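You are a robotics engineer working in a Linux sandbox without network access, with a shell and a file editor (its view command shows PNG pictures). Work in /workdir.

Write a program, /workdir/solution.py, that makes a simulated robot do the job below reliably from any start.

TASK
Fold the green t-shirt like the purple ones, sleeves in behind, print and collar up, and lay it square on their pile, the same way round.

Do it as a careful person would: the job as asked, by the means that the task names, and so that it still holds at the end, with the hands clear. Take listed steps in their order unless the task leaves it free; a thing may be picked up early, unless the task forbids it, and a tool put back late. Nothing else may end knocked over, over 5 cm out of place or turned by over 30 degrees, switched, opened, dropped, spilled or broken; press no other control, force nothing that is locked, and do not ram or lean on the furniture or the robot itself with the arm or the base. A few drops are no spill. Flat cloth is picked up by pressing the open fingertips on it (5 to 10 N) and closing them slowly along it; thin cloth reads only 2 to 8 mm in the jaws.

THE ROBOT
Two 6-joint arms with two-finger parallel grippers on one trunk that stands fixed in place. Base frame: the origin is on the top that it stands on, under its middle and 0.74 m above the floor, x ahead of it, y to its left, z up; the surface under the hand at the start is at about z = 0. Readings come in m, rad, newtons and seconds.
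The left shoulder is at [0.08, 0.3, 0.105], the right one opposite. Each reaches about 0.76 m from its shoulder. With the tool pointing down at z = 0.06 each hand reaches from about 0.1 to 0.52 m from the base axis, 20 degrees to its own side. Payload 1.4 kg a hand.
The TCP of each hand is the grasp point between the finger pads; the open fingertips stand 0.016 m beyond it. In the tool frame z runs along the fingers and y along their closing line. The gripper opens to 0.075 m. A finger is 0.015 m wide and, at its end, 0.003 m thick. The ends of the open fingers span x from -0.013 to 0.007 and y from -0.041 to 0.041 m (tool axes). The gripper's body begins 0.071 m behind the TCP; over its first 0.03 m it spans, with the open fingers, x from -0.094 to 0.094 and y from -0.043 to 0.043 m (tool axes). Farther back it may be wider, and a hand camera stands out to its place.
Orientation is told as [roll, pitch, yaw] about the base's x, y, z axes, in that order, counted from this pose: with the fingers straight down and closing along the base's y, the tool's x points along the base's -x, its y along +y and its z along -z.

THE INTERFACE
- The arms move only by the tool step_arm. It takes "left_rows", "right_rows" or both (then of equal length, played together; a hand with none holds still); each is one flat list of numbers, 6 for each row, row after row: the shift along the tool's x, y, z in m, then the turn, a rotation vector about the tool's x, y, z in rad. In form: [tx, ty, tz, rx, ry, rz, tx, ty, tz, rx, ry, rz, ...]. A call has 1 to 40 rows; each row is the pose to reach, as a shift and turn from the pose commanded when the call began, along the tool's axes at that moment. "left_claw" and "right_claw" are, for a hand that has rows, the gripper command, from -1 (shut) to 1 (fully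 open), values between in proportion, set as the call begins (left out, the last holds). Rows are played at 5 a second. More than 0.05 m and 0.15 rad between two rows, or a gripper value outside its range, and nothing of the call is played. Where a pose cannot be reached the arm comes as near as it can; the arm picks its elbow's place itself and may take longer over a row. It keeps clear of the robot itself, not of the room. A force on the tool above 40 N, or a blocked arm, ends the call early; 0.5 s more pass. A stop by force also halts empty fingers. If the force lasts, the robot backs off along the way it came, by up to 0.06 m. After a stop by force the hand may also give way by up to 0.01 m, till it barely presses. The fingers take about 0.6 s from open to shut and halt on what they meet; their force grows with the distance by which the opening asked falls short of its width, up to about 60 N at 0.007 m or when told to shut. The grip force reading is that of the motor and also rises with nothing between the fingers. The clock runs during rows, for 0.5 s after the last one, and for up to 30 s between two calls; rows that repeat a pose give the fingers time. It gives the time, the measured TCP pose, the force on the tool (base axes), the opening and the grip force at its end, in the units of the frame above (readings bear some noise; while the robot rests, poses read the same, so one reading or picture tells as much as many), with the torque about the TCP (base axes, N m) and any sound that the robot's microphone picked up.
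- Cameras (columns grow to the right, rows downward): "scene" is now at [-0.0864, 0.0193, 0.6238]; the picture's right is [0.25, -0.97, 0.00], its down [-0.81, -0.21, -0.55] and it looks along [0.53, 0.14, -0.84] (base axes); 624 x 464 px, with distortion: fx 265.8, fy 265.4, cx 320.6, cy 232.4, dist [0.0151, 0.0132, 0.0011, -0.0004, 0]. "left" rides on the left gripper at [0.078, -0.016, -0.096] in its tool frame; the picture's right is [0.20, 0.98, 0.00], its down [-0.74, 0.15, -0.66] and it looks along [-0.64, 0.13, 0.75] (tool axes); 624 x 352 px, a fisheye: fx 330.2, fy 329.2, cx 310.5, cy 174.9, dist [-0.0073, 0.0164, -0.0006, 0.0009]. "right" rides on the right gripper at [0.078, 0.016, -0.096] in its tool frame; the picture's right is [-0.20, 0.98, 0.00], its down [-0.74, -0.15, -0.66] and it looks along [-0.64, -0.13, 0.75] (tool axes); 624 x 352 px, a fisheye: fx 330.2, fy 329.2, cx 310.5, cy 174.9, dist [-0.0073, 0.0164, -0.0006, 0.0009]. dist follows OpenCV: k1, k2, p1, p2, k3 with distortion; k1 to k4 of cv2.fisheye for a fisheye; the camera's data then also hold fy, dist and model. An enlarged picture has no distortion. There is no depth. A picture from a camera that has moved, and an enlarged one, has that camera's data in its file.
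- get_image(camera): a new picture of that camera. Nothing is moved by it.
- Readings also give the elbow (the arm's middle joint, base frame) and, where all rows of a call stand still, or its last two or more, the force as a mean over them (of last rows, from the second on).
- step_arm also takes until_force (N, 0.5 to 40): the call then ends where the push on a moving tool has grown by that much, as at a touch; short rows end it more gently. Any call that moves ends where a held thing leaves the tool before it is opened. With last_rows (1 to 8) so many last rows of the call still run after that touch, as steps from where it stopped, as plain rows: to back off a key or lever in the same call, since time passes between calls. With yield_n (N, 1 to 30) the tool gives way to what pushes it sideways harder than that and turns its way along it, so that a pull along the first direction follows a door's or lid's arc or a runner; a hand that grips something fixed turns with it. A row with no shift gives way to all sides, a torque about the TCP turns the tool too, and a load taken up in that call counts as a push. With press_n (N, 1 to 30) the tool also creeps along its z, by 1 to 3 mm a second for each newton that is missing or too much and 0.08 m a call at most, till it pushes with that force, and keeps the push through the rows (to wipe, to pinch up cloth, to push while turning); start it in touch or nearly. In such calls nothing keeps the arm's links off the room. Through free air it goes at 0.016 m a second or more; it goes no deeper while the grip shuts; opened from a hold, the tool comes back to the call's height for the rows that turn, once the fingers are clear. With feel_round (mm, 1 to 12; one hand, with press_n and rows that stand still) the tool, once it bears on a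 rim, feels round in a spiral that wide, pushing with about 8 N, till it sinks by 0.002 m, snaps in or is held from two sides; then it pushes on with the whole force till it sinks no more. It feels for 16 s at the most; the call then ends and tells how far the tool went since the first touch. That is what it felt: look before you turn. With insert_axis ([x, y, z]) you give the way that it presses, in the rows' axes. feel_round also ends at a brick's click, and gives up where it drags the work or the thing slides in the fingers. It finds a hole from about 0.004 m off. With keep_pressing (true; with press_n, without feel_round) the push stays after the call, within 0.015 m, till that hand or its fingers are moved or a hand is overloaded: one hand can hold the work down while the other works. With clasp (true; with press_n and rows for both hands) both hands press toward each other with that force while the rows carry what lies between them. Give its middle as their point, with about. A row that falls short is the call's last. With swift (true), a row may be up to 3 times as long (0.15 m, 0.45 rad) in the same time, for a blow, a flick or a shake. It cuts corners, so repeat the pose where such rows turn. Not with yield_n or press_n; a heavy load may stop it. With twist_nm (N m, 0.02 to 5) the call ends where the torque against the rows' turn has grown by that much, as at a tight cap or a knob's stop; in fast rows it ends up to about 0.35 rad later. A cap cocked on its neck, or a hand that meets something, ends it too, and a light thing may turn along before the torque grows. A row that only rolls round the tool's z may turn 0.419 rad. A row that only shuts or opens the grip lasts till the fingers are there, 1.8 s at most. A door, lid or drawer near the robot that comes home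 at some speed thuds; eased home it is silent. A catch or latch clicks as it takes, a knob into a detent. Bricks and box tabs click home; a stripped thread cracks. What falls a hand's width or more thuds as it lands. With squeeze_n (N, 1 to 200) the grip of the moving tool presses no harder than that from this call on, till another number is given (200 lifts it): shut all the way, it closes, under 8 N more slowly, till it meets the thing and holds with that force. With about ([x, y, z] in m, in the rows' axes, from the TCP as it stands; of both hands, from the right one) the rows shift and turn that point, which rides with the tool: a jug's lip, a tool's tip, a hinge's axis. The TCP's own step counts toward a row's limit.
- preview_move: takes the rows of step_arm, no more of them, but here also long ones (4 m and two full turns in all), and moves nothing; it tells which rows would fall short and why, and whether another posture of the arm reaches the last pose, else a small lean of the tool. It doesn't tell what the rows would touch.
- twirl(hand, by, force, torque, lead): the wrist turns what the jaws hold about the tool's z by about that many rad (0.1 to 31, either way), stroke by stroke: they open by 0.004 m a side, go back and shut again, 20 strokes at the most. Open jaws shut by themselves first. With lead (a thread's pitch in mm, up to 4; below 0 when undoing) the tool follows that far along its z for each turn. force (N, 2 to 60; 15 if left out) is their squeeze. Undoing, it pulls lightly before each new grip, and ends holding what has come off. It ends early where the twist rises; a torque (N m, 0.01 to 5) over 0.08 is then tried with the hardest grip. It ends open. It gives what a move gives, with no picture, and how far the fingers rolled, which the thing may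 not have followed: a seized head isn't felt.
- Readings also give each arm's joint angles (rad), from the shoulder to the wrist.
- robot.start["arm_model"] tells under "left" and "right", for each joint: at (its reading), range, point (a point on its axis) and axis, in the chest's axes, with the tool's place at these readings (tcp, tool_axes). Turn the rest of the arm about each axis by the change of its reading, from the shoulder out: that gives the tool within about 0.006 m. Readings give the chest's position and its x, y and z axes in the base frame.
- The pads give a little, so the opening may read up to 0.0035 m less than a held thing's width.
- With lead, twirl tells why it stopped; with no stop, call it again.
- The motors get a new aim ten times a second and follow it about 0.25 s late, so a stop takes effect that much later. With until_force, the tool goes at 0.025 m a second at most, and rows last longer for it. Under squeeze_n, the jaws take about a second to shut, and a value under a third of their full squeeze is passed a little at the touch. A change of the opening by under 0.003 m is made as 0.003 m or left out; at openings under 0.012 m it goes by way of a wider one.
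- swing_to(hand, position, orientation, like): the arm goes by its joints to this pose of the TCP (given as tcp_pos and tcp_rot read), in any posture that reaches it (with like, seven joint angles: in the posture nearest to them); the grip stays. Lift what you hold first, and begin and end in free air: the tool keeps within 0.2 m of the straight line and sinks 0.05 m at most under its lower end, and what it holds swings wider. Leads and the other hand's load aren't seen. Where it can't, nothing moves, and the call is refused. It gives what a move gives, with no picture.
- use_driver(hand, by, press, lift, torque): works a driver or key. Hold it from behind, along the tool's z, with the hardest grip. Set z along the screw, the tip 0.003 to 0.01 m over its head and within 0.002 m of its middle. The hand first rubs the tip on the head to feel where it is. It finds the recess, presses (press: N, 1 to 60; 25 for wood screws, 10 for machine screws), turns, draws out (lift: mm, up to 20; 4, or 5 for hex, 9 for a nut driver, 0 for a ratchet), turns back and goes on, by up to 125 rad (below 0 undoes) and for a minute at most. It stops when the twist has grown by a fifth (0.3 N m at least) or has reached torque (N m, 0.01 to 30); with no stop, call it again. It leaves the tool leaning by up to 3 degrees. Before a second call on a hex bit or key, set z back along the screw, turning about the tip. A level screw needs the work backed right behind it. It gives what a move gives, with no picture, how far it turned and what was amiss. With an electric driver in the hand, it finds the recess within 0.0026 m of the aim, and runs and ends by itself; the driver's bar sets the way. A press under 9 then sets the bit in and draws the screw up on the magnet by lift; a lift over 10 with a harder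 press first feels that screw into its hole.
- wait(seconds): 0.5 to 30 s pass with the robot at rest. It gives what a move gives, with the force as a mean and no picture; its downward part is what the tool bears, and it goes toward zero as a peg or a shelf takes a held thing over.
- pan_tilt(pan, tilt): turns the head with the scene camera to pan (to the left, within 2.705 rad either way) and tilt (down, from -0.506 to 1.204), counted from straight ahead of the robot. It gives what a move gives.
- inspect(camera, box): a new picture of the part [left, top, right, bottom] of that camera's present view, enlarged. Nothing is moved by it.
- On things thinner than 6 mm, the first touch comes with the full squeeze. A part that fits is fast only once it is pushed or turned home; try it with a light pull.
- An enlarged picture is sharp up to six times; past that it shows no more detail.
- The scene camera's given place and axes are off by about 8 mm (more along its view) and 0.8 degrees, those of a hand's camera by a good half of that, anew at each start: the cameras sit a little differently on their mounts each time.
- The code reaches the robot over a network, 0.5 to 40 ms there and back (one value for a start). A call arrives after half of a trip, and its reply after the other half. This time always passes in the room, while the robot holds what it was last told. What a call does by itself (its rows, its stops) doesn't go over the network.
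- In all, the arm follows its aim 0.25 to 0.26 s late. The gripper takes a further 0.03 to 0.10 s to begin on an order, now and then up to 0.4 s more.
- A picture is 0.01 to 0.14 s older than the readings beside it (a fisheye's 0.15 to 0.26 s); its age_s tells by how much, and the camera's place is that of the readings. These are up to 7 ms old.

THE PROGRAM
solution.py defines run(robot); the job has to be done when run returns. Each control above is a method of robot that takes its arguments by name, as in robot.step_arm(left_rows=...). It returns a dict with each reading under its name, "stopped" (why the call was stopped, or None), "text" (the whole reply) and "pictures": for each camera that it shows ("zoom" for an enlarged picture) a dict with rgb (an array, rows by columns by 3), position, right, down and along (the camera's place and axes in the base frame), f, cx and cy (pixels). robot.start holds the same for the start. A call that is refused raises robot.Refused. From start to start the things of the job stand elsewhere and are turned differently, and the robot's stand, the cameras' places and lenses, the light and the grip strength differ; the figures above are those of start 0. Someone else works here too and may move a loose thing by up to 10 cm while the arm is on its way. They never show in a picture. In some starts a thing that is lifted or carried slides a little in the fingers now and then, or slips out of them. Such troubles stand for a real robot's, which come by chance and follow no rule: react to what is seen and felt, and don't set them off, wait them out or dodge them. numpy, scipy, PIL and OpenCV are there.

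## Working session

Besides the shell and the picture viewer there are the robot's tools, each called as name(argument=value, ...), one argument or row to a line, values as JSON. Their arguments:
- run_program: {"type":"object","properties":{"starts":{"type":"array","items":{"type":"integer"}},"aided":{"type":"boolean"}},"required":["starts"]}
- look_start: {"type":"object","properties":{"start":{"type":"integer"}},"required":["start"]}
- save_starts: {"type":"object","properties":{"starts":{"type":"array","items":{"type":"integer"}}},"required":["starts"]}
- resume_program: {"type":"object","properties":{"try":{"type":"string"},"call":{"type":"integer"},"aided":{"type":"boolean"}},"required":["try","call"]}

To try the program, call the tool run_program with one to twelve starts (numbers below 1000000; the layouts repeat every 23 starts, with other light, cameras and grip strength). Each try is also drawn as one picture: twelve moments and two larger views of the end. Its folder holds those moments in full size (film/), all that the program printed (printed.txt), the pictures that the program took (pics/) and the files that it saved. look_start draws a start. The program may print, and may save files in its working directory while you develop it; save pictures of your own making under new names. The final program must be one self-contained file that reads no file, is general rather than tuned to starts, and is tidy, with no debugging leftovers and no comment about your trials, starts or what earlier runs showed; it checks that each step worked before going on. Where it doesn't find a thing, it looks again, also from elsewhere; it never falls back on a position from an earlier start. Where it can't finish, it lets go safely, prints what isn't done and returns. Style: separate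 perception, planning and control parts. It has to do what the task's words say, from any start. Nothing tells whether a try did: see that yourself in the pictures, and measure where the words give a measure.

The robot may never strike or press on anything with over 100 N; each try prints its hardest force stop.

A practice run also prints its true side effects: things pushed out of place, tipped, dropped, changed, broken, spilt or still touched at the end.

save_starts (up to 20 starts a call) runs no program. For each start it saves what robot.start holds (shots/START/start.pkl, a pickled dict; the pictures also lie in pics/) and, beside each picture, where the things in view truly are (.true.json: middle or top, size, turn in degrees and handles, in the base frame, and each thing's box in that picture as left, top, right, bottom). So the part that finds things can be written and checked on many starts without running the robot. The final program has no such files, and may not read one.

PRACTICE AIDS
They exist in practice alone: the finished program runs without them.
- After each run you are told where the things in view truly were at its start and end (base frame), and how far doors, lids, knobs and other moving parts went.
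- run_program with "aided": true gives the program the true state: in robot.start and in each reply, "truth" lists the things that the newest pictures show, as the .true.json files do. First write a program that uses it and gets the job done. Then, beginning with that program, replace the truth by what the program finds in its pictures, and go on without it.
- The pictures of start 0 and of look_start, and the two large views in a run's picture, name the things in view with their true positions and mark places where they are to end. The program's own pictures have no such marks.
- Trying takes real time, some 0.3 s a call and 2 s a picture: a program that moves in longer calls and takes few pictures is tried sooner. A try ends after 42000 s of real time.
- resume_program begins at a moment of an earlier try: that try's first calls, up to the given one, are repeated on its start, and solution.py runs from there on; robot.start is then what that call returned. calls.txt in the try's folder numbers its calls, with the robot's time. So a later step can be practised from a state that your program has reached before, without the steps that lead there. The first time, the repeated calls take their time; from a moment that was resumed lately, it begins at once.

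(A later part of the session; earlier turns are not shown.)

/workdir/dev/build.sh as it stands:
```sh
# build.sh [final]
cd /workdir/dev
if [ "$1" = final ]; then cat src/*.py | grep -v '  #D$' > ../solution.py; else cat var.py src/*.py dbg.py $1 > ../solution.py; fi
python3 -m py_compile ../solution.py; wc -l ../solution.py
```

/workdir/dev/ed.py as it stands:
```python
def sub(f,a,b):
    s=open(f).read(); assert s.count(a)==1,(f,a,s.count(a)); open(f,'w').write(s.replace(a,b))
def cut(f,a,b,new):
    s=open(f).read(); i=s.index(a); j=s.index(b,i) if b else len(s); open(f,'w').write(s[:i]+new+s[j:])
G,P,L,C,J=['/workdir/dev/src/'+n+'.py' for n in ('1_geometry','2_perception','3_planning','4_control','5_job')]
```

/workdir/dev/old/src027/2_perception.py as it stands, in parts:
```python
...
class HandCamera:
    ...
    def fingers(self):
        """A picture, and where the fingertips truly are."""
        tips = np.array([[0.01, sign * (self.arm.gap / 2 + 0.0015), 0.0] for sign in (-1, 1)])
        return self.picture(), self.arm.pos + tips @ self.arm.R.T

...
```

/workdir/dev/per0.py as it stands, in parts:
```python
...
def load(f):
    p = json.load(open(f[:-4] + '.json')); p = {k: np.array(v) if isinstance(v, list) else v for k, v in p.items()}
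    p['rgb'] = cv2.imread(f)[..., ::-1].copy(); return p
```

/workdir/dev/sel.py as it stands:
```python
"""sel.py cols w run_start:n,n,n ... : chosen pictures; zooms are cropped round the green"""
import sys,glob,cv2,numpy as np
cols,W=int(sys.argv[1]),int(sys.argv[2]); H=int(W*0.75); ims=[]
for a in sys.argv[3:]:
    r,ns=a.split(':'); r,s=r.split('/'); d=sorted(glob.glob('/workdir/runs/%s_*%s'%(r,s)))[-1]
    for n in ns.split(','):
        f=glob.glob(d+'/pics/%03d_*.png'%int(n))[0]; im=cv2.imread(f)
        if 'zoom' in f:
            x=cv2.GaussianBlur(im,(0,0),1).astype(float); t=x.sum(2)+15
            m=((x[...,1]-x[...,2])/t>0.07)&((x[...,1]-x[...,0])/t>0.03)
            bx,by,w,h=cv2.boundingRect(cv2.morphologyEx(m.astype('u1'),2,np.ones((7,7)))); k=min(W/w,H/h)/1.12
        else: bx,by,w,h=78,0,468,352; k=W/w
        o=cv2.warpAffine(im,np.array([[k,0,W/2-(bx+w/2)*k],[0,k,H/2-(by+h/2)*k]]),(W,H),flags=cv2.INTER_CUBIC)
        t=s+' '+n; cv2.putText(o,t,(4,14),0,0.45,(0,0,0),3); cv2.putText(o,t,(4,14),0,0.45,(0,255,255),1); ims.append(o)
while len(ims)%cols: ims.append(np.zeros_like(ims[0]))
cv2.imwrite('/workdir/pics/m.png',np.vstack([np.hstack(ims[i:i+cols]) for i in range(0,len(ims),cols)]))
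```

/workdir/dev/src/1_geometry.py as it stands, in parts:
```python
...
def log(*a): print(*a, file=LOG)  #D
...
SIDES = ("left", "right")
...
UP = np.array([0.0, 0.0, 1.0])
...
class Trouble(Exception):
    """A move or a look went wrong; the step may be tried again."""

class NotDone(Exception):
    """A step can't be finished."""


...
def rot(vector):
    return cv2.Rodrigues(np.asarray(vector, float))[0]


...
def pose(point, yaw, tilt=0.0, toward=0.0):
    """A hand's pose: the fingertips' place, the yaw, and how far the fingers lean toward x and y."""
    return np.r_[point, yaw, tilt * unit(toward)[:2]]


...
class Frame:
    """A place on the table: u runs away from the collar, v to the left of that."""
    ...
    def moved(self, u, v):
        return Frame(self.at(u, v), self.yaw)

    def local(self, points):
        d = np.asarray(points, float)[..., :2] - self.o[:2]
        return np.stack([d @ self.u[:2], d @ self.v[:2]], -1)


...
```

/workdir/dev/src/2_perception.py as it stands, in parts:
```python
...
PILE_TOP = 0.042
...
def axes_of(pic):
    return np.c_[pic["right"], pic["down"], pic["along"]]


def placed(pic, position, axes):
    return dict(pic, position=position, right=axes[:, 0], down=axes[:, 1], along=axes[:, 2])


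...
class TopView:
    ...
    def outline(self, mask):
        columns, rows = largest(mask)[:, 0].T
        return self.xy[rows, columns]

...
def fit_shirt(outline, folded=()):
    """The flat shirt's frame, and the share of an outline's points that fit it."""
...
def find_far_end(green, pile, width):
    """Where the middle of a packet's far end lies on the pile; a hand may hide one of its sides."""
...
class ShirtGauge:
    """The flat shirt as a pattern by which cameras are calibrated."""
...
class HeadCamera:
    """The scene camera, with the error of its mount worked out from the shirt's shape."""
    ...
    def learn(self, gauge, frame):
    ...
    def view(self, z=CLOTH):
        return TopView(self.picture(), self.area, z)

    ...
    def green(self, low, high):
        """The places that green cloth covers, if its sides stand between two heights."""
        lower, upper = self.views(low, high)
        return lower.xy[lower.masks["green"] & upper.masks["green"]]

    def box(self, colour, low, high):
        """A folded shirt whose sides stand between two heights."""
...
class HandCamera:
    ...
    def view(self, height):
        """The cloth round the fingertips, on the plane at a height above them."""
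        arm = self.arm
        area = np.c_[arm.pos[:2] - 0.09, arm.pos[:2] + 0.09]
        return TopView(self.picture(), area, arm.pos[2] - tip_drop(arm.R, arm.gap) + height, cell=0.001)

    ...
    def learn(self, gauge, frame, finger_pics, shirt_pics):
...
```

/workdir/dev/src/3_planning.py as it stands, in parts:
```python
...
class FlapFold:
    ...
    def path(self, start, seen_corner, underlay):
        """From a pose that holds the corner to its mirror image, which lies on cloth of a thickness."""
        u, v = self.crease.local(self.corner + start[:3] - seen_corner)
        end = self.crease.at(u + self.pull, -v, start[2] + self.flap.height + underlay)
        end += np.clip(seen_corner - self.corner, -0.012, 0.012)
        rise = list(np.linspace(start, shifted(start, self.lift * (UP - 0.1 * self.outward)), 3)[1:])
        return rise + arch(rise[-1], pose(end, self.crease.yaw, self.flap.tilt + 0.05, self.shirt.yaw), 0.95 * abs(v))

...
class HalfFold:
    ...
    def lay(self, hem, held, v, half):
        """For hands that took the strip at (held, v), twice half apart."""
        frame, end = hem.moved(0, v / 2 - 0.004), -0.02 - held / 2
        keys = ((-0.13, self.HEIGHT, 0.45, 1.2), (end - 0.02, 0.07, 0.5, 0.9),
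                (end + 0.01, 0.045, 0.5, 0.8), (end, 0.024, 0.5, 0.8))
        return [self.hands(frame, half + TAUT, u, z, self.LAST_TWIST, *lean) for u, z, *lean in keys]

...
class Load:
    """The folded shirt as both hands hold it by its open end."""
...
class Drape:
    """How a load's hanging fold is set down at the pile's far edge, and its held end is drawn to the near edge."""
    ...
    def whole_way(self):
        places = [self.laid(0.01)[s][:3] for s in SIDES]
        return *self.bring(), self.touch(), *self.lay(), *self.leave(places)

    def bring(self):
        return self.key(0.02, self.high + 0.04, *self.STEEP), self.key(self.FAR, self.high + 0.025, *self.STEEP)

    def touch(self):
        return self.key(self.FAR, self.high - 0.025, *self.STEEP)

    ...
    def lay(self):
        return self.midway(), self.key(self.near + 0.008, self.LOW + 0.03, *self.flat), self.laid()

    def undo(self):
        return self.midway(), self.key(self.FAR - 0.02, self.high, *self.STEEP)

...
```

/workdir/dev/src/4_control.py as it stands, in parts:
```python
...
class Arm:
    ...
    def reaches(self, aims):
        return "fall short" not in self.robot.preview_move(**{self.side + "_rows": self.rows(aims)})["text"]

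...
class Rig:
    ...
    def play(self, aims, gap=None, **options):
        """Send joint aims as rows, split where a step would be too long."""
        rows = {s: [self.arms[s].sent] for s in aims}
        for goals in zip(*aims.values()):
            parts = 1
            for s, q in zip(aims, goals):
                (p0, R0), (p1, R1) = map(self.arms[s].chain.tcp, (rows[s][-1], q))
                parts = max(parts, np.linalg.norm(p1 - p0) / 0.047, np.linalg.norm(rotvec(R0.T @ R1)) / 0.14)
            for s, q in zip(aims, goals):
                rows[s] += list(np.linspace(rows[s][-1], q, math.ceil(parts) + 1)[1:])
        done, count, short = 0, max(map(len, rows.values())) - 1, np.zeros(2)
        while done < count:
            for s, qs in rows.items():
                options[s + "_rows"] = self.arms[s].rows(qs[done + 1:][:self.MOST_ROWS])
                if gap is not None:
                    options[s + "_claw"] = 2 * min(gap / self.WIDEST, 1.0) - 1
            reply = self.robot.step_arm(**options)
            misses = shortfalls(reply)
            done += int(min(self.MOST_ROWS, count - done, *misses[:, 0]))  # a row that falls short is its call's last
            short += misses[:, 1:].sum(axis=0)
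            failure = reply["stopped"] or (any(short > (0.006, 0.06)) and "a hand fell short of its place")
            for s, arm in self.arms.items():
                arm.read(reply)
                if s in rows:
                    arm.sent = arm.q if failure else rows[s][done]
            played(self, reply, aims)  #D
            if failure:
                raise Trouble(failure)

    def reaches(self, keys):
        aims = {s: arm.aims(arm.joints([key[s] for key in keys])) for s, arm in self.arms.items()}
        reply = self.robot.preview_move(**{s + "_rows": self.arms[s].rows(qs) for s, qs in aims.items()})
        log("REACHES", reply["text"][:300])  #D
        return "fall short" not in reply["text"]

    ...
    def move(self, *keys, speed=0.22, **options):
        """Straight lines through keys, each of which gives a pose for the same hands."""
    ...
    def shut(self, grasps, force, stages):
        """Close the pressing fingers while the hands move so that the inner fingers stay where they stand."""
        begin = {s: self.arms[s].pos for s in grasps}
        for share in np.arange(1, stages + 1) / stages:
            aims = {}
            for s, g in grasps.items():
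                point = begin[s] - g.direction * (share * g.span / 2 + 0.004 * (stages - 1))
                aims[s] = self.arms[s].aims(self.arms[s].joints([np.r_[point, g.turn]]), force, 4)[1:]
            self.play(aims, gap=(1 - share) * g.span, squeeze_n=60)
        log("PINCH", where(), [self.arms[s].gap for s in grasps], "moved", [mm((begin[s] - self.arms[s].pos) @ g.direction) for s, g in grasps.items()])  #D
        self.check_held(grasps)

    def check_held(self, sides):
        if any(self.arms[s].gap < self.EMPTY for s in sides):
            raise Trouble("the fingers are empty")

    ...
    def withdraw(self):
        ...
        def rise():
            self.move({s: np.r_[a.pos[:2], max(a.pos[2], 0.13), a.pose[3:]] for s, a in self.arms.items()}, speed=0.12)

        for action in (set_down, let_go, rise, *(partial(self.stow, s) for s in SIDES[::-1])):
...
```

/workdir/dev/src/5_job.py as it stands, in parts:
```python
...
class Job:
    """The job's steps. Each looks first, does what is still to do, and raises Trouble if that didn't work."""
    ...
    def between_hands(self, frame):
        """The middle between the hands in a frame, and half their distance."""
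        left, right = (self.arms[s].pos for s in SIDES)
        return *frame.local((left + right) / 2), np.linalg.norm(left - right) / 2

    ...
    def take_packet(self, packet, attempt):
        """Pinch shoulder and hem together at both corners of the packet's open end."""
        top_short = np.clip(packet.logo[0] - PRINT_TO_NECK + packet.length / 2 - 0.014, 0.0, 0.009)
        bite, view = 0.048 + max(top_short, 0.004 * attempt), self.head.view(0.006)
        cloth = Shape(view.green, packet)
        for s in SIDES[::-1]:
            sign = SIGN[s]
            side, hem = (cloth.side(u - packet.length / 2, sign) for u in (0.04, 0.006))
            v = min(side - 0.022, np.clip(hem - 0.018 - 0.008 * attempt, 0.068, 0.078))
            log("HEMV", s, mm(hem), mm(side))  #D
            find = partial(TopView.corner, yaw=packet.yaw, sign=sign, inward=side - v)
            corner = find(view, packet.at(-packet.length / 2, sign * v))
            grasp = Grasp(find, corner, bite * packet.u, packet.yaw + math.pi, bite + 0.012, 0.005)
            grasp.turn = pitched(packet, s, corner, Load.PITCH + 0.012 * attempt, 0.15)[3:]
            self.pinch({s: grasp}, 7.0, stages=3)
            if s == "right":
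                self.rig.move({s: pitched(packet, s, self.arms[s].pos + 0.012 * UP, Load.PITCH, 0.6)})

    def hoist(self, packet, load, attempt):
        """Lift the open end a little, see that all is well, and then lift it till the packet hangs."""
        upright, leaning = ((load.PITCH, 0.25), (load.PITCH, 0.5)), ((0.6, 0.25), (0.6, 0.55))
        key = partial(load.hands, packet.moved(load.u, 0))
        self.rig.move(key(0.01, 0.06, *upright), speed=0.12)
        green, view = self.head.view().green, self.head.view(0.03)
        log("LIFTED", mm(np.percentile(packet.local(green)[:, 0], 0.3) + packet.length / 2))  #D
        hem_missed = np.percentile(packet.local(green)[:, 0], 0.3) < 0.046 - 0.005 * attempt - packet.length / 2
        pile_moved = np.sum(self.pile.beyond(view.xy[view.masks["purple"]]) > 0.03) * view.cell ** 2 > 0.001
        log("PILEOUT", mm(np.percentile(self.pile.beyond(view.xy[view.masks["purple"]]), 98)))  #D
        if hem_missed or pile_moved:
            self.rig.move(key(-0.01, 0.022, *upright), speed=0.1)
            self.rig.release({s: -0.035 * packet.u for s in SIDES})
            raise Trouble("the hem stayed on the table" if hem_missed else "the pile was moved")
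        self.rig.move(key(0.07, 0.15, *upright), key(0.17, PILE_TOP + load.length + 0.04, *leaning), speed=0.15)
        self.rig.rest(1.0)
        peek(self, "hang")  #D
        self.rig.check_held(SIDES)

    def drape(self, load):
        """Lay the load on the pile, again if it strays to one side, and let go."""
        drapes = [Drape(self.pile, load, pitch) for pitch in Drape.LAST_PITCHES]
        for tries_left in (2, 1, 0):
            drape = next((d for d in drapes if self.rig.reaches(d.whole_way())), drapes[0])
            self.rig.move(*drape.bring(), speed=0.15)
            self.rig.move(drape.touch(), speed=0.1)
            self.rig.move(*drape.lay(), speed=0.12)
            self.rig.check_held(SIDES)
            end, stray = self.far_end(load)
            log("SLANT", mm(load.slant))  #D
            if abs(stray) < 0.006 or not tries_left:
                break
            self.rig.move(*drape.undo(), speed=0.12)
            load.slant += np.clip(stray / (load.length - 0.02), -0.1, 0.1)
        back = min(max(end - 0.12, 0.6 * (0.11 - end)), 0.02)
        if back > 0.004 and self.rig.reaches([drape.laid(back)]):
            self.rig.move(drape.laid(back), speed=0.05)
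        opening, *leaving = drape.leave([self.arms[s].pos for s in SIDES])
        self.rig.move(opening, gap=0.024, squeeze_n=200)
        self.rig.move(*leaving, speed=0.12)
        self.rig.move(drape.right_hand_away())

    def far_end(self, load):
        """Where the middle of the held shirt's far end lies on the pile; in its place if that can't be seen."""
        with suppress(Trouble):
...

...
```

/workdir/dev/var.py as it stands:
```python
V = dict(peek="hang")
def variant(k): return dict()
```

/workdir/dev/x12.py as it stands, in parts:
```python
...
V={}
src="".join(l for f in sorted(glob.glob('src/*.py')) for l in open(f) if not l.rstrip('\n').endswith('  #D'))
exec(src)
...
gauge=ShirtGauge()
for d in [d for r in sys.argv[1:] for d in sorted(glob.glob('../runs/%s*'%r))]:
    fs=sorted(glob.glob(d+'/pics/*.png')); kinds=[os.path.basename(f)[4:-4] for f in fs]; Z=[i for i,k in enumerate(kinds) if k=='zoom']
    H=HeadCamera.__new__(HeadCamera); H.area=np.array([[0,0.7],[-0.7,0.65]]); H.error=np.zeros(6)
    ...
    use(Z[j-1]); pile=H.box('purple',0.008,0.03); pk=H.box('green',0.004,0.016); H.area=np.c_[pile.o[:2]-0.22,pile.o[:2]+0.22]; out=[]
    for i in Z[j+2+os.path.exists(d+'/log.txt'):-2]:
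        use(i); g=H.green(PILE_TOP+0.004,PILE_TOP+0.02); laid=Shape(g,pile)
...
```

View /workdir/pics/m.png

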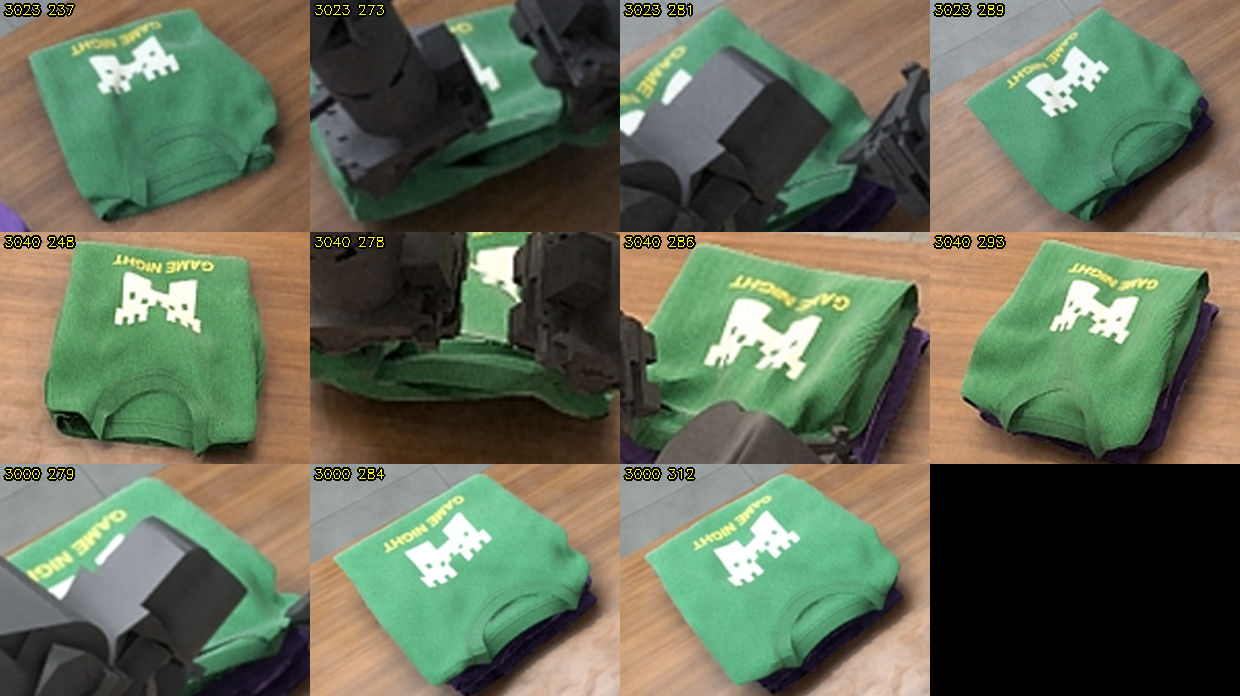

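```bash
cd /workdir/dev; sed -n '/^def ends_of/,/^def find_far_end/p' src/2_perception.py; cat > x14.py <<'E'
"""top views of the drape checks"""
import sys,glob,os,numpy as np,cv2,math,traceback
V={}
src="".join(l for f in sorted(glob.glob('src/*.py')) for l in open(f) if not l.rstrip('\n').endswith('  #D'))
exec(src)
from per0 import load
import pickle
gauge=ShirtGauge(); data=[]
for d in [d for r in sys.argv[1:] for d in sorted(glob.glob('../runs/%s*'%r))]:
  try:
    fs=sorted(glob.glob(d+'/pics/*.png')); kinds=[os.path.basename(f)[4:-4] for f in fs]; Z=[i for i,k in enumerate(kinds) if k=='zoom']
    H=HeadCamera.__new__(HeadCamera); H.area=np.array([[0,0.7],[-0.7,0.65]]); H.error=np.zeros(6)
    def use(i):
        pic=load(fs[i]); H.picture=lambda:placed(pic,pic['position']+H.error[:3],rot(H.error[3:])@axes_of(pic))
    use(Z[2]); v=H.view(); H.learn(gauge,fit_shirt(v.outline(v.masks['green']))[0])
    k=max(i for i in range(1,len(fs)-1) if kinds[i-1:i+2]==['left','zoom','zoom']); j=Z.index(k)
    use(Z[j-1]); pile=H.box('purple',0.008,0.03); pk=H.box('green',0.004,0.016); H.area=np.c_[pile.o[:2]-0.22,pile.o[:2]+0.22]; gs=[]
    for i in Z[j+2+os.path.exists(d+'/log.txt'):-(3 if int(d[8:11])>=84 else 2)]:
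        use(i); gs.append(H.green(PILE_TOP+0.004,PILE_TOP+0.02))
    use(Z[-1]); b=H.box('green',PILE_TOP+0.004,PILE_TOP+0.016)
    data.append((d[8:11]+'/'+d[-4:],(pile.o,pile.yaw,pile.size),(pk.size,pk.logo),gs,(pile.local(b.o),b.size,b.yaw-pile.yaw)))
  except Exception as e: print(d,repr(e))
pickle.dump(data,open('drapes.pkl','wb'))
E
python3 x14.py 069 073 083 084 089 068
cat > x15.py <<'E'
import sys,glob,pickle
V={}
exec("".join(l for f in sorted(glob.glob('src/*.py')) for l in open(f) if not l.rstrip('\n').endswith('  #D')))
mm=lambda x: str(np.round(np.asarray(x)*1000).astype(int).tolist()).replace(',','')
out=[]
for name,(o,yaw,size),(ps,logo),gs,(c,bs,by) in pickle.load(open('drapes.pkl','rb')):
    pile=Frame(o,yaw); pile.length=size[0]; r=[]
    for g in gs:
        try: r.append(mm(find_far_end(g,pile,ps[1])))
        except Trouble as e: r.append(str(e)[:30])
    out.append(' '.join([name[4:],*r,'=>',mm([c[0]+bs[0]/2,c[0]-bs[0]/2,c[1]])]))
print(*out,sep=' | ')
E
python3 x15.py
```

```text
def ends_of(points, frame):
    """How far a set of points reaches along u at several places across a packet's width, least first."""
    u, v = frame.local(points).T
    return np.sort([u[np.abs(v - across) < 0.005].max(initial=0) for across in np.linspace(-0.08, 0.08, 9)])


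def find_hem(view, strip):
    """The middle of a strip's hem, which may have slid along it and be partly hidden."""
    end = np.clip(ends_of(view.green, strip)[-3], SHIRT_LENGTH - 0.02, SHIRT_LENGTH + 0.02)
    return strip.moved(end, strip.middle(SHIRT_LENGTH - 0.04))


def find_far_end(green, pile, width):
../runs/069_start2007 Trouble('the cloth is not in view')
../runs/089_start3025 Trouble('the cloth is not in view')
2001 [111 -8] [107 -6] [107 -2] => [111 -120 0] | 2002 [111 -2] => [117 -113 -1] | 2003 [119 -4] => [122 -111 -6] | 2004 [117 -16] [139 -8] [129 -10] => [111 -112 -16] | 2005 [110 -7] [111 0] => [113 -118 0] | 2006 [123 8] [118 3] => [123 -109 -1] | 2008 [117 17] [113 4] [113 4] => [116 -113 6] | 2009 [110 9] [111 3] => [115 -117 1] | 2010 [132 7] [132 0] => [126 -117 4] | 2011 [121 5] => [119 -112 2] | 2012 [101 -18] [108 0] => [113 -121 -3] | 2013 [113 -17] [128 13] [119 1] => [119 -111 0] | 2014 [111 1] => [113 -117 -1] | 2015 [116 -8] [116 -2] => [120 -116 -3] | 2016 [99 -1] => [100 -121 -4] | 2017 [121 4] => [123 -114 0] | 2018 [118 -5] => [120 -114 -4] | 2019 [120 0] => [122 -111 3] | 2020 [122 8] [122 6] => [124 -110 5] | 2021 [119 11] [117 2] => [118 -115 5] | 2022 [121 16] [119 3] => [121 -113 5] | 2023 [116 -16] [117 -7] [146 1] => [105 -119 3] | 3000 [110 0] => [109 -121 -4] | 3001 [111 -6] => [118 -114 -6] | 3002 [117 -7] [116 -4] => [123 -108 -3] | 3003 [121 6] [122 4] => [122 -112 4] | 3004 [122 -2] => [122 -110 -4] | 3005 [141 -2] => [119 -116 -4] | 3006 [119 4] => [126 -107 3] | 3007 [124 10] [121 6] [119 3] => [121 -109 3] | 3008 [108 6] [112 4] => [116 -113 4] | 3009 [122 -2] => [126 -109 0] | 3010 [116 -6] => [116 -115 -3] | 3011 [116 15] [115 3] => [118 -119 2] | 3012 [113 -7] [122 6] => [121 -108 2] | 3013 [113 -8] [117 -1] => [120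 -109 -2] | 3014 [116 -2] => [122 -111 -6] | 3015 [118 -3] => [120 -112 -4] | 3016 [120 12] [123 8] [123 3] => [125 -104 4] | 3017 [116 9] [119 8] [120 6] => [123 -107 5] | 3018 [120 -5] => [122 -109 -6] | 3019 [127 18] [126 8] [123 4] => [125 -108 4] | 3020 [116 13] [117 9] [118 3] => [120 -114 2] | 3021 [121 6] [118 3] => [120 -115 4] | 3022 [122 5] => [123 -103 3] | 3023 [96 5] => [95 -136 0] | 3024 [119 1] => [121 -114 0] | 3026 [121 0] => [121 -111 -2] | 3027 [118 -3] => [122 -113 -2] | 3028 [109 1] => [113 -115 2] | 3029 [114 16] [116 9] [116 7] => [118 -112 7] | 3030 [113 -9] [113 -4] => [117 -117 -4] | 3031 [119 19] [116 8] [116 1] => [120 -109 2] | 3032 [116 14] [116 8] [116 3] => [119 -113 6] | 3040 [103 -1] => [104 -134 -7] | 3043 [116 -12] [116 2] => [120 -106 2] | 1030 [124 11] [124 6] [126 3] => [127 -107 2] | 1091 [114 -8] => [118 -115 -5]
```

```bash
cd /workdir/dev; grep -h 'held thing' ../runs/077_start2023/log.txt | cut -c1-400; grep -h -B3 'held thing' ../runs/077_start2023/log.txt | head -3 | cut -c1-200; python3 - <<'E'
from ed import *
cut(J,'''    def drape(self, load):''','''        if back > 0.004 and''','''    def drape(self, load):
        """Lay the load on the pile, again if it falls short or strays to one side, and let go."""
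        ahead = 0.0
        for tries_left in (2, 1, 0):
            drapes = [Drape(self.pile.moved(ahead, 0), load, pitch) for pitch in Drape.LAST_PITCHES]
            drape = next((d for d in drapes if self.rig.reaches(d.whole_way())), drapes[0])
            self.rig.move(*drape.bring(), speed=0.15)
            self.rig.move(drape.touch(), speed=0.1)
            self.rig.move(*drape.lay(), speed=0.12)
            self.rig.check_held(SIDES)
            end, stray = self.far_end(load)
            short = 0.114 - end if end < 0.107 else 0.0
            log("SLANT", mm(load.slant), mm(ahead))  #D
            if (abs(stray) < 0.006 and not short) or not tries_left:
                break
            self.rig.move(*drape.undo(), speed=0.12)
            load.slant += np.clip(stray / (load.length - 0.02), -0.1, 0.1)
            ahead = min(ahead + short, 0.025)
        back = min(max(end - 0.12, min(ahead, short)), 0.02)
''')
sub(G,'''class NotDone(Exception):''','''class Slip(Trouble):
    """Cloth has left the fingers."""


class NotDone(Exception):''')
sub(C,'''                raise Trouble(failure)
''','''                raise (Slip if "left the tool" in failure else Trouble)(failure)
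''')
sub(C,'''            self.play(aims, gap=(1 - share) * g.span, squeeze_n=60)
''','''            with suppress(Slip):  # cloth that buckles between closing fingers feels like a slip
                self.play(aims, gap=(1 - share) * g.span, squeeze_n=60)
''')
sub(C,'''            self.move({s: np.r_[a.pos[:2], max(a.pos[2], 0.13), a.pose[3:]] for s, a in self.arms.items()}, speed=0.12)
''','''            above = {s: np.r_[a.pos[:2], max(a.pos[2], 0.13), a.pose[3:]] for s, a in self.arms.items()}
            self.move(above, speed=0.12, gap=self.WIDEST)
''')
sub(J,'''Load.PITCH + 0.012 * attempt, 0.15)[3:]''','''Load.PITCH + 0.012 * attempt, 0.15 + 0.03 * attempt)[3:]''')
sub(J,'''self.arms[s].pos + 0.012 * UP, Load.PITCH, 0.6)})''','''self.arms[s].pos + 0.014 * UP, Load.PITCH, 0.7)})''')
sub(J,'''((load.PITCH, 0.25), (load.PITCH, 0.5)), ((0.6, 0.25), (0.6, 0.55))''','''((load.PITCH, 0.25), (load.PITCH, 0.62)), ((0.6, 0.25), (0.6, 0.62))''')
E
bash build.sh; grep -n "stopped" ../runs/085_start3020/printed.txt | head -3
```

```text
  lift_test shut t=234.8 stopped in row 3 (left hand): the held thing left the tool; the commanded pose is now the measured one | l [240, 83, 9] F [-0.8, 0.6, 2.5] gap 0.0187 stopped in row 3 (left hand): the held thing left the tool; the commanded pose is now the measured one
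<run_path>.Trouble: stopped in row 3 (left hand): the held thing left the tool; the commanded pose is now the measured one
WRIST lift_test left
TIP lift_test left [-4, -6] [-3, -9] z 3
  lift_test shut t=233.4  | l [228, 84, 6] F [-8.6, 1.9, 12.2] gap 0.0359
1485 ../solution.py
24:stopped in row 4 (left hand): the force on the tool passed its limit at 60 N (the readings are from after the stop); the commanded pose is now the measured one
```

```bash
cd /workdir/dev; python3 - <<'E'
from ed import *
sub(C,"# cloth that buckles between closing fingers feels like a slip","# the hold is judged once the fingers are shut")
E
cat > e24.py <<'E'

def variant(k): return {12: dict(fail=1), 0: dict(fail=2), 17: dict(fail=1), 21: dict(fail=3), 13: dict(off=-0.018), 9: dict(off=-0.025)}.get(k, {})
take0, drape0, init0 = Job.take_packet, Job.drape, Drape.__init__
def take(self, packet, attempt):
    take0(self, packet, attempt)
    log("HALF", attempt, mm(self.between_hands(packet)))
    if attempt < V.get("fail", 0): raise Trouble("forced")
Job.take_packet = take
Drape.__init__ = lambda self, pile, load, pitch: init0(self, pile.moved(V.get("off", 0), 0), load, pitch)
E
bash build.sh e24.py
```

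```text
1494 ../solution.py
```

run_program(
  starts=[3025,3023,3040,3013,3030,3011,3026,3022,3020],
  aided=true,
)

```text
start 3025: the program ran to its end; ended at 352 s after 270 calls; force stops 0; side effects: none; picture: runs/091_start3025/film.png
truly, at the start (base frame, m): green t-shirt middle [0.311, -0.006, 0.002], its own corners (two of the hem, then the upper outer ends) [[0.564, 0.186, 0.002], [0.577, -0.179, 0.003], [0.193, -0.284, 0.003], [0.174, 0.265, 0.003]], the middle of its top edge [0.087, -0.013, 0.002], 100% lying open; folded purple t-shirt middle [0.402, 0.392, 0.031], turned 112.0 degrees; folded purple t-shirt middle [0.399, 0.384, 0.01], turned 109.0 degrees
truly, at the end (base frame, m): green t-shirt middle [0.417, 0.379, 0.053], its own corners (two of the hem, then the upper outer ends) [[0.352, 0.341, 0.052], [0.325, 0.383, 0.05], [0.413, 0.336, 0.063], [0.47, 0.349, 0.052]], the middle of its top edge [0.297, 0.357, 0.047], 27% lying open; folded purple t-shirt middle [0.401, 0.39, 0.031], turned 111.0 degrees; folded purple t-shirt middle [0.398, 0.383, 0.01], turned 109.0 degrees
The green shirt lies folded on the pile.

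start 3023: the program ran to its end; ended at 455 s after 298 calls; force stops 0; side effects: none; picture: runs/091_start3023/film.png
truly, at the start (base frame, m): green t-shirt middle [0.361, -0.329, 0.002], its own corners (two of the hem, then the upper outer ends) [[0.568, -0.088, 0.002], [0.658, -0.442, 0.003], [0.306, -0.626, 0.003], [0.171, -0.094, 0.003]], the middle of its top edge [0.144, -0.384, 0.002], 100% lying open; folded purple t-shirt middle [0.367, 0.058, 0.031], turned 113.0 degrees; folded purple t-shirt middle [0.364, 0.05, 0.01], turned 110.0 degrees
truly, at the end (base frame, m): green t-shirt middle [0.369, 0.057, 0.055], its own corners (two of the hem, then the upper outer ends) [[0.293, 0.011, 0.054], [0.277, 0.053, 0.057], [0.359, 0.018, 0.048], [0.426, 0.042, 0.049]], the middle of its top edge [0.263, 0.013, 0.054], 26% lying open
The green shirt lies folded on the pile.

start 3040: the program ran to its end; ended at 294 s after 237 calls; force stops 0; side effects: none; picture: runs/091_start3040/film.png
truly, at the start (base frame, m): green t-shirt middle [0.305, -0.035, 0.002], its own corners (two of the hem, then the upper outer ends) [[0.567, 0.145, 0.002], [0.563, -0.219, 0.003], [0.176, -0.308, 0.003], [0.181, 0.241, 0.003]], the middle of its top edge [0.081, -0.033, 0.002], 100% lying open; folded purple t-shirt middle [0.379, 0.356, 0.031], turned 83.0 degrees; folded purple t-shirt middle [0.372, 0.35, 0.01], turned 80.0 degrees
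truly, at the end (base frame, m): green t-shirt middle [0.379, 0.353, 0.053], its own corners (two of the hem, then the upper outer ends) [[0.284, 0.332, 0.056], [0.296, 0.413, 0.05], [0.351, 0.323, 0.061], [0.401, 0.307, 0.047]], the middle of its top edge [0.26, 0.375, 0.04], 28% lying open; folded purple t-shirt middle [0.378, 0.355, 0.031], turned 83.0 degrees; folded purple t-shirt middle [0.371, 0.35, 0.01], turned 80.0 degrees
The green shirt lies folded on the pile.

start 3013: the program ran to its end; ended at 384 s after 298 calls; force stops 0; side effects: none; picture: runs/091_start3013/film.png
truly, at the start (base frame, m): green t-shirt middle [0.311, 0.027, 0.002], its own corners (two of the hem, then the upper outer ends) [[0.586, 0.185, 0.002], [0.554, -0.178, 0.003], [0.16, -0.235, 0.003], [0.209, 0.311, 0.003]], the middle of its top edge [0.088, 0.047, 0.002], 100% lying open; folded purple t-shirt middle [0.46, 0.408, 0.031], turned 89.0 degrees; folded purple t-shirt middle [0.454, 0.401, 0.01], turned 87.0 degrees
truly, at the end (base frame, m): green t-shirt middle [0.473, 0.402, 0.054], its own corners (two of the hem, then the upper outer ends) [[0.373, 0.384, 0.053], [0.381, 0.45, 0.051], [0.458, 0.358, 0.063], [0.509, 0.385, 0.046]], the middle of its top edge [0.36, 0.407, 0.057], 27% lying open; folded purple t-shirt middle [0.457, 0.407, 0.031], turned 89.0 degrees; folded purple t-shirt middle [0.452, 0.4, 0.01], turned 86.0 degrees
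The green shirt lies folded on the pile.

start 3030: the program ran to its end; ended at 347 s after 268 calls; force stops 0; side effects: none; picture: runs/091_start3030/film.png
truly, at the start (base frame, m): green t-shirt middle [0.316, -0.007, 0.002], its own corners (two of the hem, then the upper outer ends) [[0.558, 0.199, 0.002], [0.592, -0.164, 0.003], [0.216, -0.292, 0.003], [0.164, 0.255, 0.003]], the middle of its top edge [0.093, -0.028, 0.002], 100% lying open; folded purple t-shirt middle [0.415, 0.347, 0.031], turned 90.0 degrees; folded purple t-shirt middle [0.409, 0.341, 0.01], turned 87.0 degrees
truly, at the end (base frame, m): green t-shirt middle [0.424, 0.35, 0.052], its own corners (two of the hem, then the upper outer ends) [[0.328, 0.316, 0.05], [0.326, 0.393, 0.05], [0.389, 0.32, 0.046], [0.467, 0.331, 0.047]], the middle of its top edge [0.308, 0.346, 0.047], 28% lying open; folded purple t-shirt middle [0.415, 0.347, 0.031], turned 90.0 degrees; folded purple t-shirt middle [0.409, 0.341, 0.01], turned 87.0 degrees
The green shirt lies folded on the pile.

start 3011: the program ran to its end; ended at 430 s after 343 calls; force stops 0; side effects: none; picture: runs/091_start3011/film.png
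truly, at the start (base frame, m): green t-shirt middle [0.302, -0.025, 0.002], its own corners (two of the hem, then the upper outer ends) [[0.56, 0.159, 0.002], [0.563, -0.206, 0.003], [0.177, -0.301, 0.003], [0.173, 0.248, 0.003]], the middle of its top edge [0.078, -0.027, 0.002], 100% lying open; folded purple t-shirt middle [0.416, 0.365, 0.031], turned 85.0 degrees; folded purple t-shirt middle [0.409, 0.36, 0.01], turned 82.0 degrees
truly, at the end (base frame, m): green t-shirt middle [0.425, 0.366, 0.053], its own corners (two of the hem, then the upper outer ends) [[0.328, 0.352, 0.051], [0.343, 0.397, 0.05], [0.412, 0.327, 0.06], [0.47, 0.323, 0.047]], the middle of its top edge [0.309, 0.366, 0.048], 26% lying open; folded purple t-shirt middle [0.414, 0.365, 0.031], turned 85.0 degrees; folded purple t-shirt middle [0.408, 0.359, 0.01], turned 82.0 degrees
The green shirt lies folded on the pile.

start 3026: the program ran to its end; ended at 321 s after 247 calls; force stops 0; side effects: none; picture: runs/091_start3026/film.png
truly, at the start (base frame, m): green t-shirt middle [0.308, 0.03, 0.002], its own corners (two of the hem, then the upper outer ends) [[0.578, 0.198, 0.002], [0.557, -0.167, 0.003], [0.166, -0.237, 0.003], [0.197, 0.311, 0.003]], the middle of its top edge [0.084, 0.043, 0.002], 100% lying open; folded purple t-shirt middle [0.431, 0.39, 0.031], turned 88.0 degrees; folded purple t-shirt middle [0.425, 0.384, 0.01], turned 86.0 degrees
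truly, at the end (base frame, m): green t-shirt middle [0.433, 0.392, 0.053], its own corners (two of the hem, then the upper outer ends) [[0.327, 0.364, 0.054], [0.343, 0.444, 0.053], [0.421, 0.351, 0.066], [0.46, 0.351, 0.046]], the middle of its top edge [0.32, 0.392, 0.044], 28% lying open; folded purple t-shirt middle [0.43, 0.389, 0.031], turned 88.0 degrees; folded purple t-shirt middle [0.424, 0.383, 0.01], turned 86.0 degrees
The green shirt lies folded on the pile.

start 3022: the program ran to its end; ended at 327 s after 257 calls; force stops 0; side effects: none; picture: runs/091_start3022/film.png
truly, at the start (base frame, m): green t-shirt middle [0.317, 0.012, 0.002], its own corners (two of the hem, then the upper outer ends) [[0.586, 0.18, 0.002], [0.567, -0.184, 0.003], [0.176, -0.255, 0.003], [0.205, 0.293, 0.003]], the middle of its top edge [0.094, 0.024, 0.002], 100% lying open; folded purple t-shirt middle [0.444, 0.38, 0.031], turned 89.0 degrees; folded purple t-shirt middle [0.439, 0.374, 0.01], turned 87.0 degrees
truly, at the end (base frame, m): green t-shirt middle [0.451, 0.383, 0.053], its own corners (two of the hem, then the upper outer ends) [[0.342, 0.346, 0.051], [0.35, 0.433, 0.05], [0.429, 0.357, 0.047], [0.491, 0.336, 0.046]], the middle of its top edge [0.33, 0.387, 0.049], 29% lying open; folded purple t-shirt middle [0.444, 0.38, 0.031], turned 89.0 degrees; folded purple t-shirt middle [0.438, 0.374, 0.01], turned 87.0 degrees
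The green shirt lies folded on the pile.

start 3020: the program ran to its end; ended at 314 s after 249 calls; force stops 0; side effects: none; picture: runs/091_start3020/film.png
truly, at the start (base frame, m): green t-shirt middle [0.304, 0.017, 0.002], its own corners (two of the hem, then the upper outer ends) [[0.573, 0.187, 0.002], [0.555, -0.177, 0.003], [0.164, -0.251, 0.003], [0.191, 0.298, 0.003]], the middle of its top edge [0.081, 0.028, 0.002], 100% lying open; folded purple t-shirt middle [0.362, 0.417, 0.031], turned 87.0 degrees; folded purple t-shirt middle [0.356, 0.411, 0.01], turned 84.0 degrees
truly, at the end (base frame, m): green t-shirt middle [0.367, 0.419, 0.053], its own corners (two of the hem, then the upper outer ends) [[0.266, 0.399, 0.05], [0.279, 0.472, 0.051], [0.351, 0.376, 0.06], [0.404, 0.383, 0.047]], the middle of its top edge [0.248, 0.423, 0.047], 27% lying open; folded purple t-shirt middle [0.362, 0.417, 0.031], turned 87.0 degrees; folded purple t-shirt middle [0.356, 0.411, 0.01], turned 84.0 degrees
The green shirt lies folded on the pile.
```

```bash
cd /workdir/dev; bash build.sh final; for d in ../runs/091_*; do echo "== ${d##*start}: $(grep -E '^(HALF|FAIL|LIFTED|DRAPED|SLANT|RESULT)|held thing|out of reach|REACHES.*short' $d/log.txt | cut -c1-110 | paste -sd'|')"; done; python3 fin.py 5 250 091
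```

```text
1410 ../solution.py
== 3011: HALF 0 [-75, -1, 77]|FAIL 0 Trouble('forced')|HALF 1 [-75, -2, 73]|FAIL 1 Trouble('forced')|  withdraw let_go t=270.4  | l [280, 74, 9] F [0.3, -0.3, 1.2] gap 0.0348 | r [252, -68, 22] F [2.6, 5.1, 0.9]|HALF 2 [-70, -1, 75]|FAIL 2 Trouble('forced')|  withdraw let_go t=323.3  | l [279, 69, 9] F [-0.1, 0.5, 0.5] gap 0.0350 | r [263, -78, 22] F [3.2, 3.1, 0.0]|HALF 3 [-63, 0, 75]|LIFTED 67|DRAPED [122, 118, 92, 200]|SLANT 65 0|DRAPED [124, 108, 102, 200]|SLANT 148 0|RESULT [5, 2] 1.8 [232, 209] off 11 out 7
== 3013: HALF 0 [-77, 1, 82]|FAIL 0 Trouble('forced')|HALF 1 [-70, -1, 72]|FAIL 1 Trouble('forced')|HALF 2 [-67, -1, 74]|LIFTED 74|DRAPED [119, 101, 108, 199]|SLANT 65 0|RESULT [10, -5] -0.7 [230, 210] off 14 out 9
== 3020: HALF 0 [-78, 0, 83]|LIFTED 62|REACHES left hand would fall short: row 8 (row 8: the arm would meet the other arm; short by 0.013 m and 0.157|DRAPED [113, 117, 89, 202]|SLANT 65 0|REACHES left hand would fall short: row 8 (row 8: the arm would meet the other arm; short by 0.021 m and 0.262|DRAPED [114, 111, 96, 202]|SLANT 145 0|REACHES left hand would fall short: row 7 (row 7: the arm would meet the other arm; short by 0.011 m and 0.035|REACHES right hand would fall short: row 10 (row 10: the arm would meet the other arm; short by 0.008 m and 0.|DRAPED [113, 107, 102, 202]|SLANT 189 0|RESULT [-1, 2] -0.1 [232, 205] off 3 out 12
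== 3022: HALF 0 [-76, 0, 85]|LIFTED 55|DRAPED [97, 103, 113, 207]|SLANT 65 0|DRAPED [115, 111, 103, 207]|SLANT 36 17|RESULT [0, 5] 0.3 [230, 216] off 10 out 10
== 3023: HALF 0 [-78, 2, 72]|LIFTED 53|DRAPED [116, -82, 95, 198]|SLANT 65 0|RESULT [0, 0] 0.6 [228, 204] off 6 out 10
== 3025: HALF 0 [-79, -8, 73]|FAIL 0 Trouble('forced')|HALF 1 [-68, -6, 67]|LIFTED 59|DRAPED [115, 5, 99, 201]|SLANT 65 0|RESULT [3, -12] -3.4 [235, 206] off 19 out 10
== 3026: HALF 0 [-77, -1, 81]|LIFTED 55|DRAPED [101, 106, 92, 194]|SLANT 65 0|DRAPED [116, 109, 93, 194]|SLANT 107 13|DRAPED [115, 106, 95, 194]|SLANT 151 13|RESULT [-1, 2] 1.6 [233, 204] off 9 out 12
== 3030: HALF 0 [-75, 1, 83]|FAIL 0 Trouble('forced')|HALF 1 [-74, -1, 70]|LIFTED 49|DRAPED [123, 122, 96, 212]|SLANT 65 0|DRAPED [117, 114, 102, 212]|SLANT 141 0|RESULT [4, 5] 3.7 [232, 217] off 17 out 13
== 3040: HALF 0 [-78, 0, 82]|LIFTED 47|DRAPED [111, 105, 112, 209]|SLANT 65 0|RESULT [-6, -1] -2.7 [238, 217] off 12 out 11
```

View /workdir/pics/m.png

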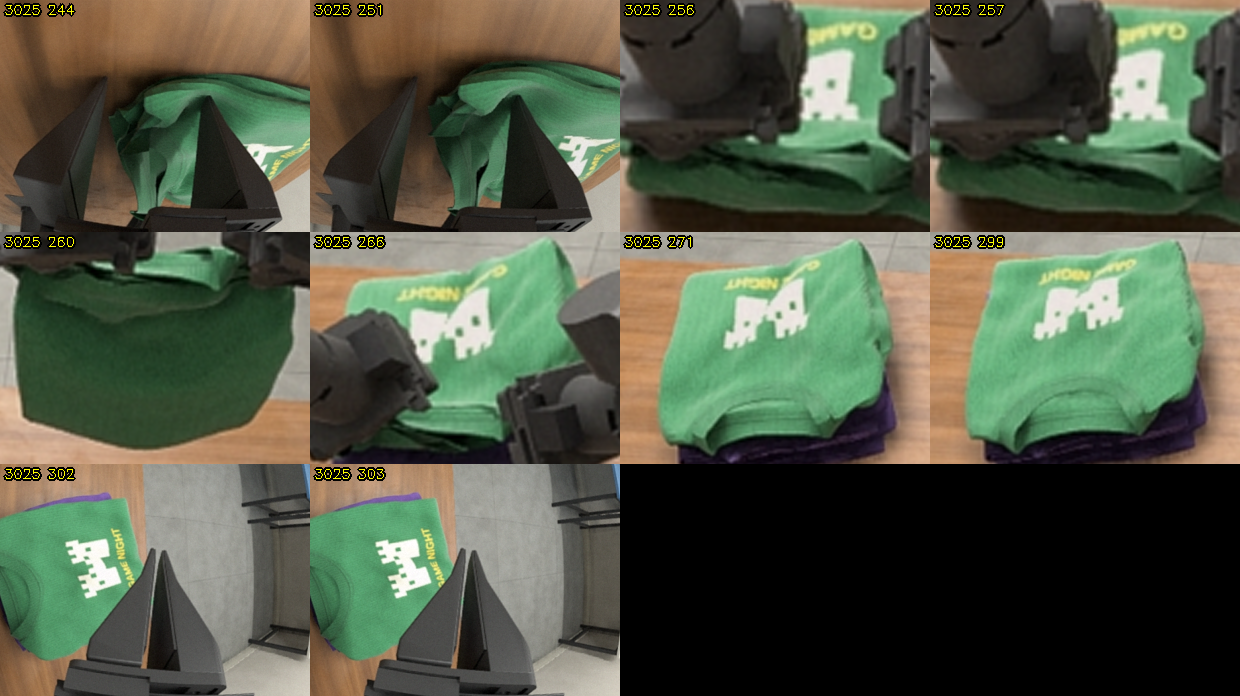

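```bash
cd /workdir/dev; N=$(ls ../runs/091_start3025/pics/*.png | tail -11 | head -10 | xargs -n1 basename | cut -c1-3 | paste -sd,); echo $N; python3 sel.py 4 310 091/3025:$N; grep -vE '^(LOOK|WRIST)' ../runs/091_start3025/log.txt | sed -n '/^LIFTED/,$p' | cut -c1-150 | head -24
```

```text
244,251,256,257,260,266,271,299,302,303
LIFTED 59
PILEOUT 14
  lay_on_pile hoist t=290.1  | l [448, 51, 252] F [-6.1, 4.4, -6.6] gap 0.0053 | r [444, -89, 258] F [-7.8, -2.0, -8.1] gap 0.0066
REACHES every row is in reach
  lay_on_pile drape t=296.0  | l [494, 458, 228] F [-6.5, -3.5, -5.1] gap 0.0053 | r [521, 323, 220] F [-13.5, -16.3, -4.4] gap 0.0066
DEV lay_on_pile 27
  lay_on_pile drape t=297.2  | l [492, 469, 180] F [0.0, -2.0, 4.4] gap 0.0053 | r [523, 333, 183] F [-10.3, -13.7, -0.6] gap 0.0066
  lay_on_pile drape t=300.6  | l [334, 428, 67] F [5.9, 1.9, 4.3] gap 0.0049 | r [368, 296, 64] F [3.3, 6.2, 3.0] gap 0.0066
DRAPED [115, 5, 99, 201]
SLANT 65 0
  lay_on_pile drape t=302.0  | l [330, 426, 60] F [-6.6, -0.9, -4.8] gap 0.0241 | r [366, 294, 63] F [-2.0, -2.3, -4.1] gap 0.0245
  lay_on_pile drape t=304.1  | l [299, 414, 144] F [1.0, 0.1, -5.8] gap 0.0241 | r [343, 270, 136] F [0.2, 0.5, -3.9] gap 0.0245
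  lay_on_pile drape t=307.1  | r [351, -7, 157] F [5.9, 7.8, 4.0] gap 0.0245
  pat_smooth travel t=310.5  | l [219, 580, 178] F [-4.2, -6.5, -6.4] gap 0.0241 | r [329, -380, 119] F [7.6, -1.0, 3.6] gap 0.0245
BOX green [424, 380] yaw 16.5 [237, 207] out 18 logo [38, 8]
  pat_smooth pat t=312.4  | l [331, 420, 101] F [-0.1, 0.7, 3.7] gap 0.0399
  pat_smooth pat t=313.7  | l [327, 419, 52] F [0.1, -0.9, 8.5] gap 0.0399
  pat_smooth pat t=314.9  | l [336, 423, 99] F [1.2, 0.4, -4.2] gap 0.0399
  pat_smooth pat t=316.4  | l [371, 295, 102] F [-8.3, 1.0, -4.4] gap 0.0399
  pat_smooth pat t=317.8  | l [365, 298, 50] F [0.2, -0.6, 7.7] gap 0.0399
  pat_smooth pat t=318.9  | l [375, 295, 101] F [1.0, 0.5, -4.8] gap 0.0399
  pat_smooth pat t=319.9  | l [425, 313, 101] F [-9.3, -1.9, -5.1] gap 0.0399
  pat_smooth pat t=321.2  | l [417, 313, 52] F [-0.6, 0.2, 7.4] gap 0.0399
  pat_smooth pat t=322.4  | l [425, 311, 97] F [-1.1, -0.6, -4.7] gap 0.0399
```

View /workdir/pics/m.png

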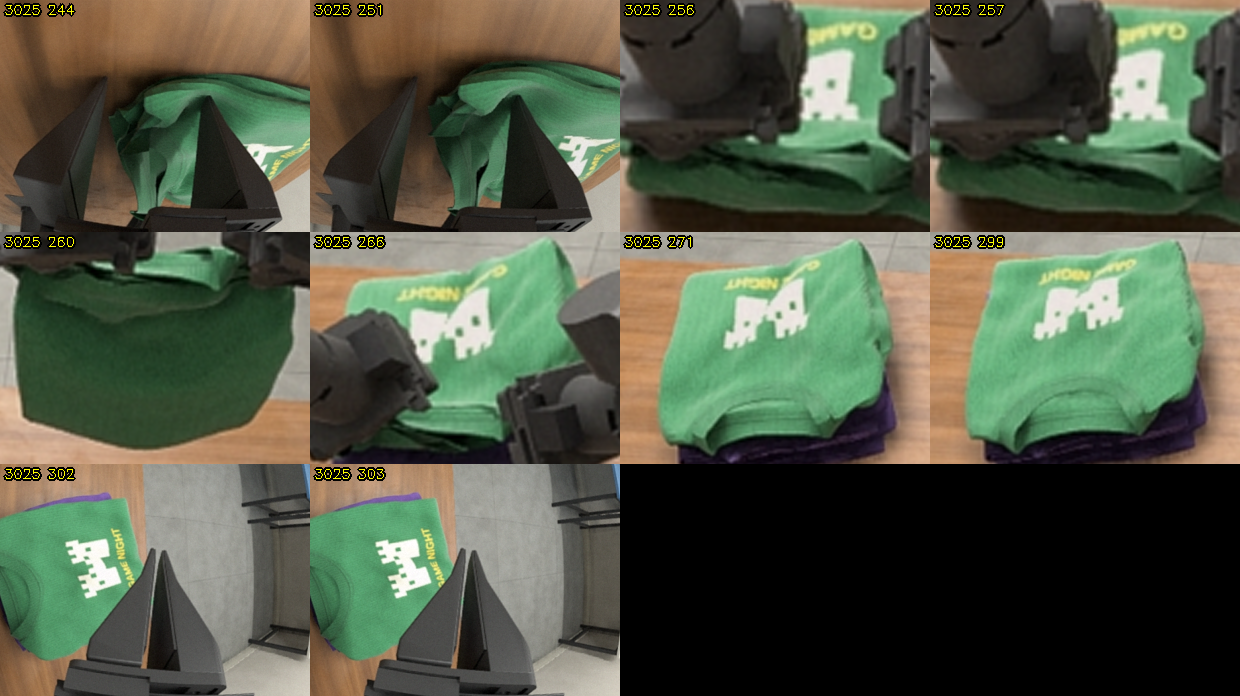

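```bash
cd /workdir/dev; bash build.sh final; awk 'length>120' ../solution.py; grep -nE '[^.]log\(|V\[|#D|truth|open\(|peek|overhead' ../solution.py; diff old/final089.py ../solution.py | grep -c '^>'; cp ../solution.py old/final092.py; rm -rf old/src092; cp -r src old/src092; md5sum ../solution.py
```

```text
1410 ../solution.py
19
04f85b41e17692dc79fdfafec6217762  ../solution.py
```

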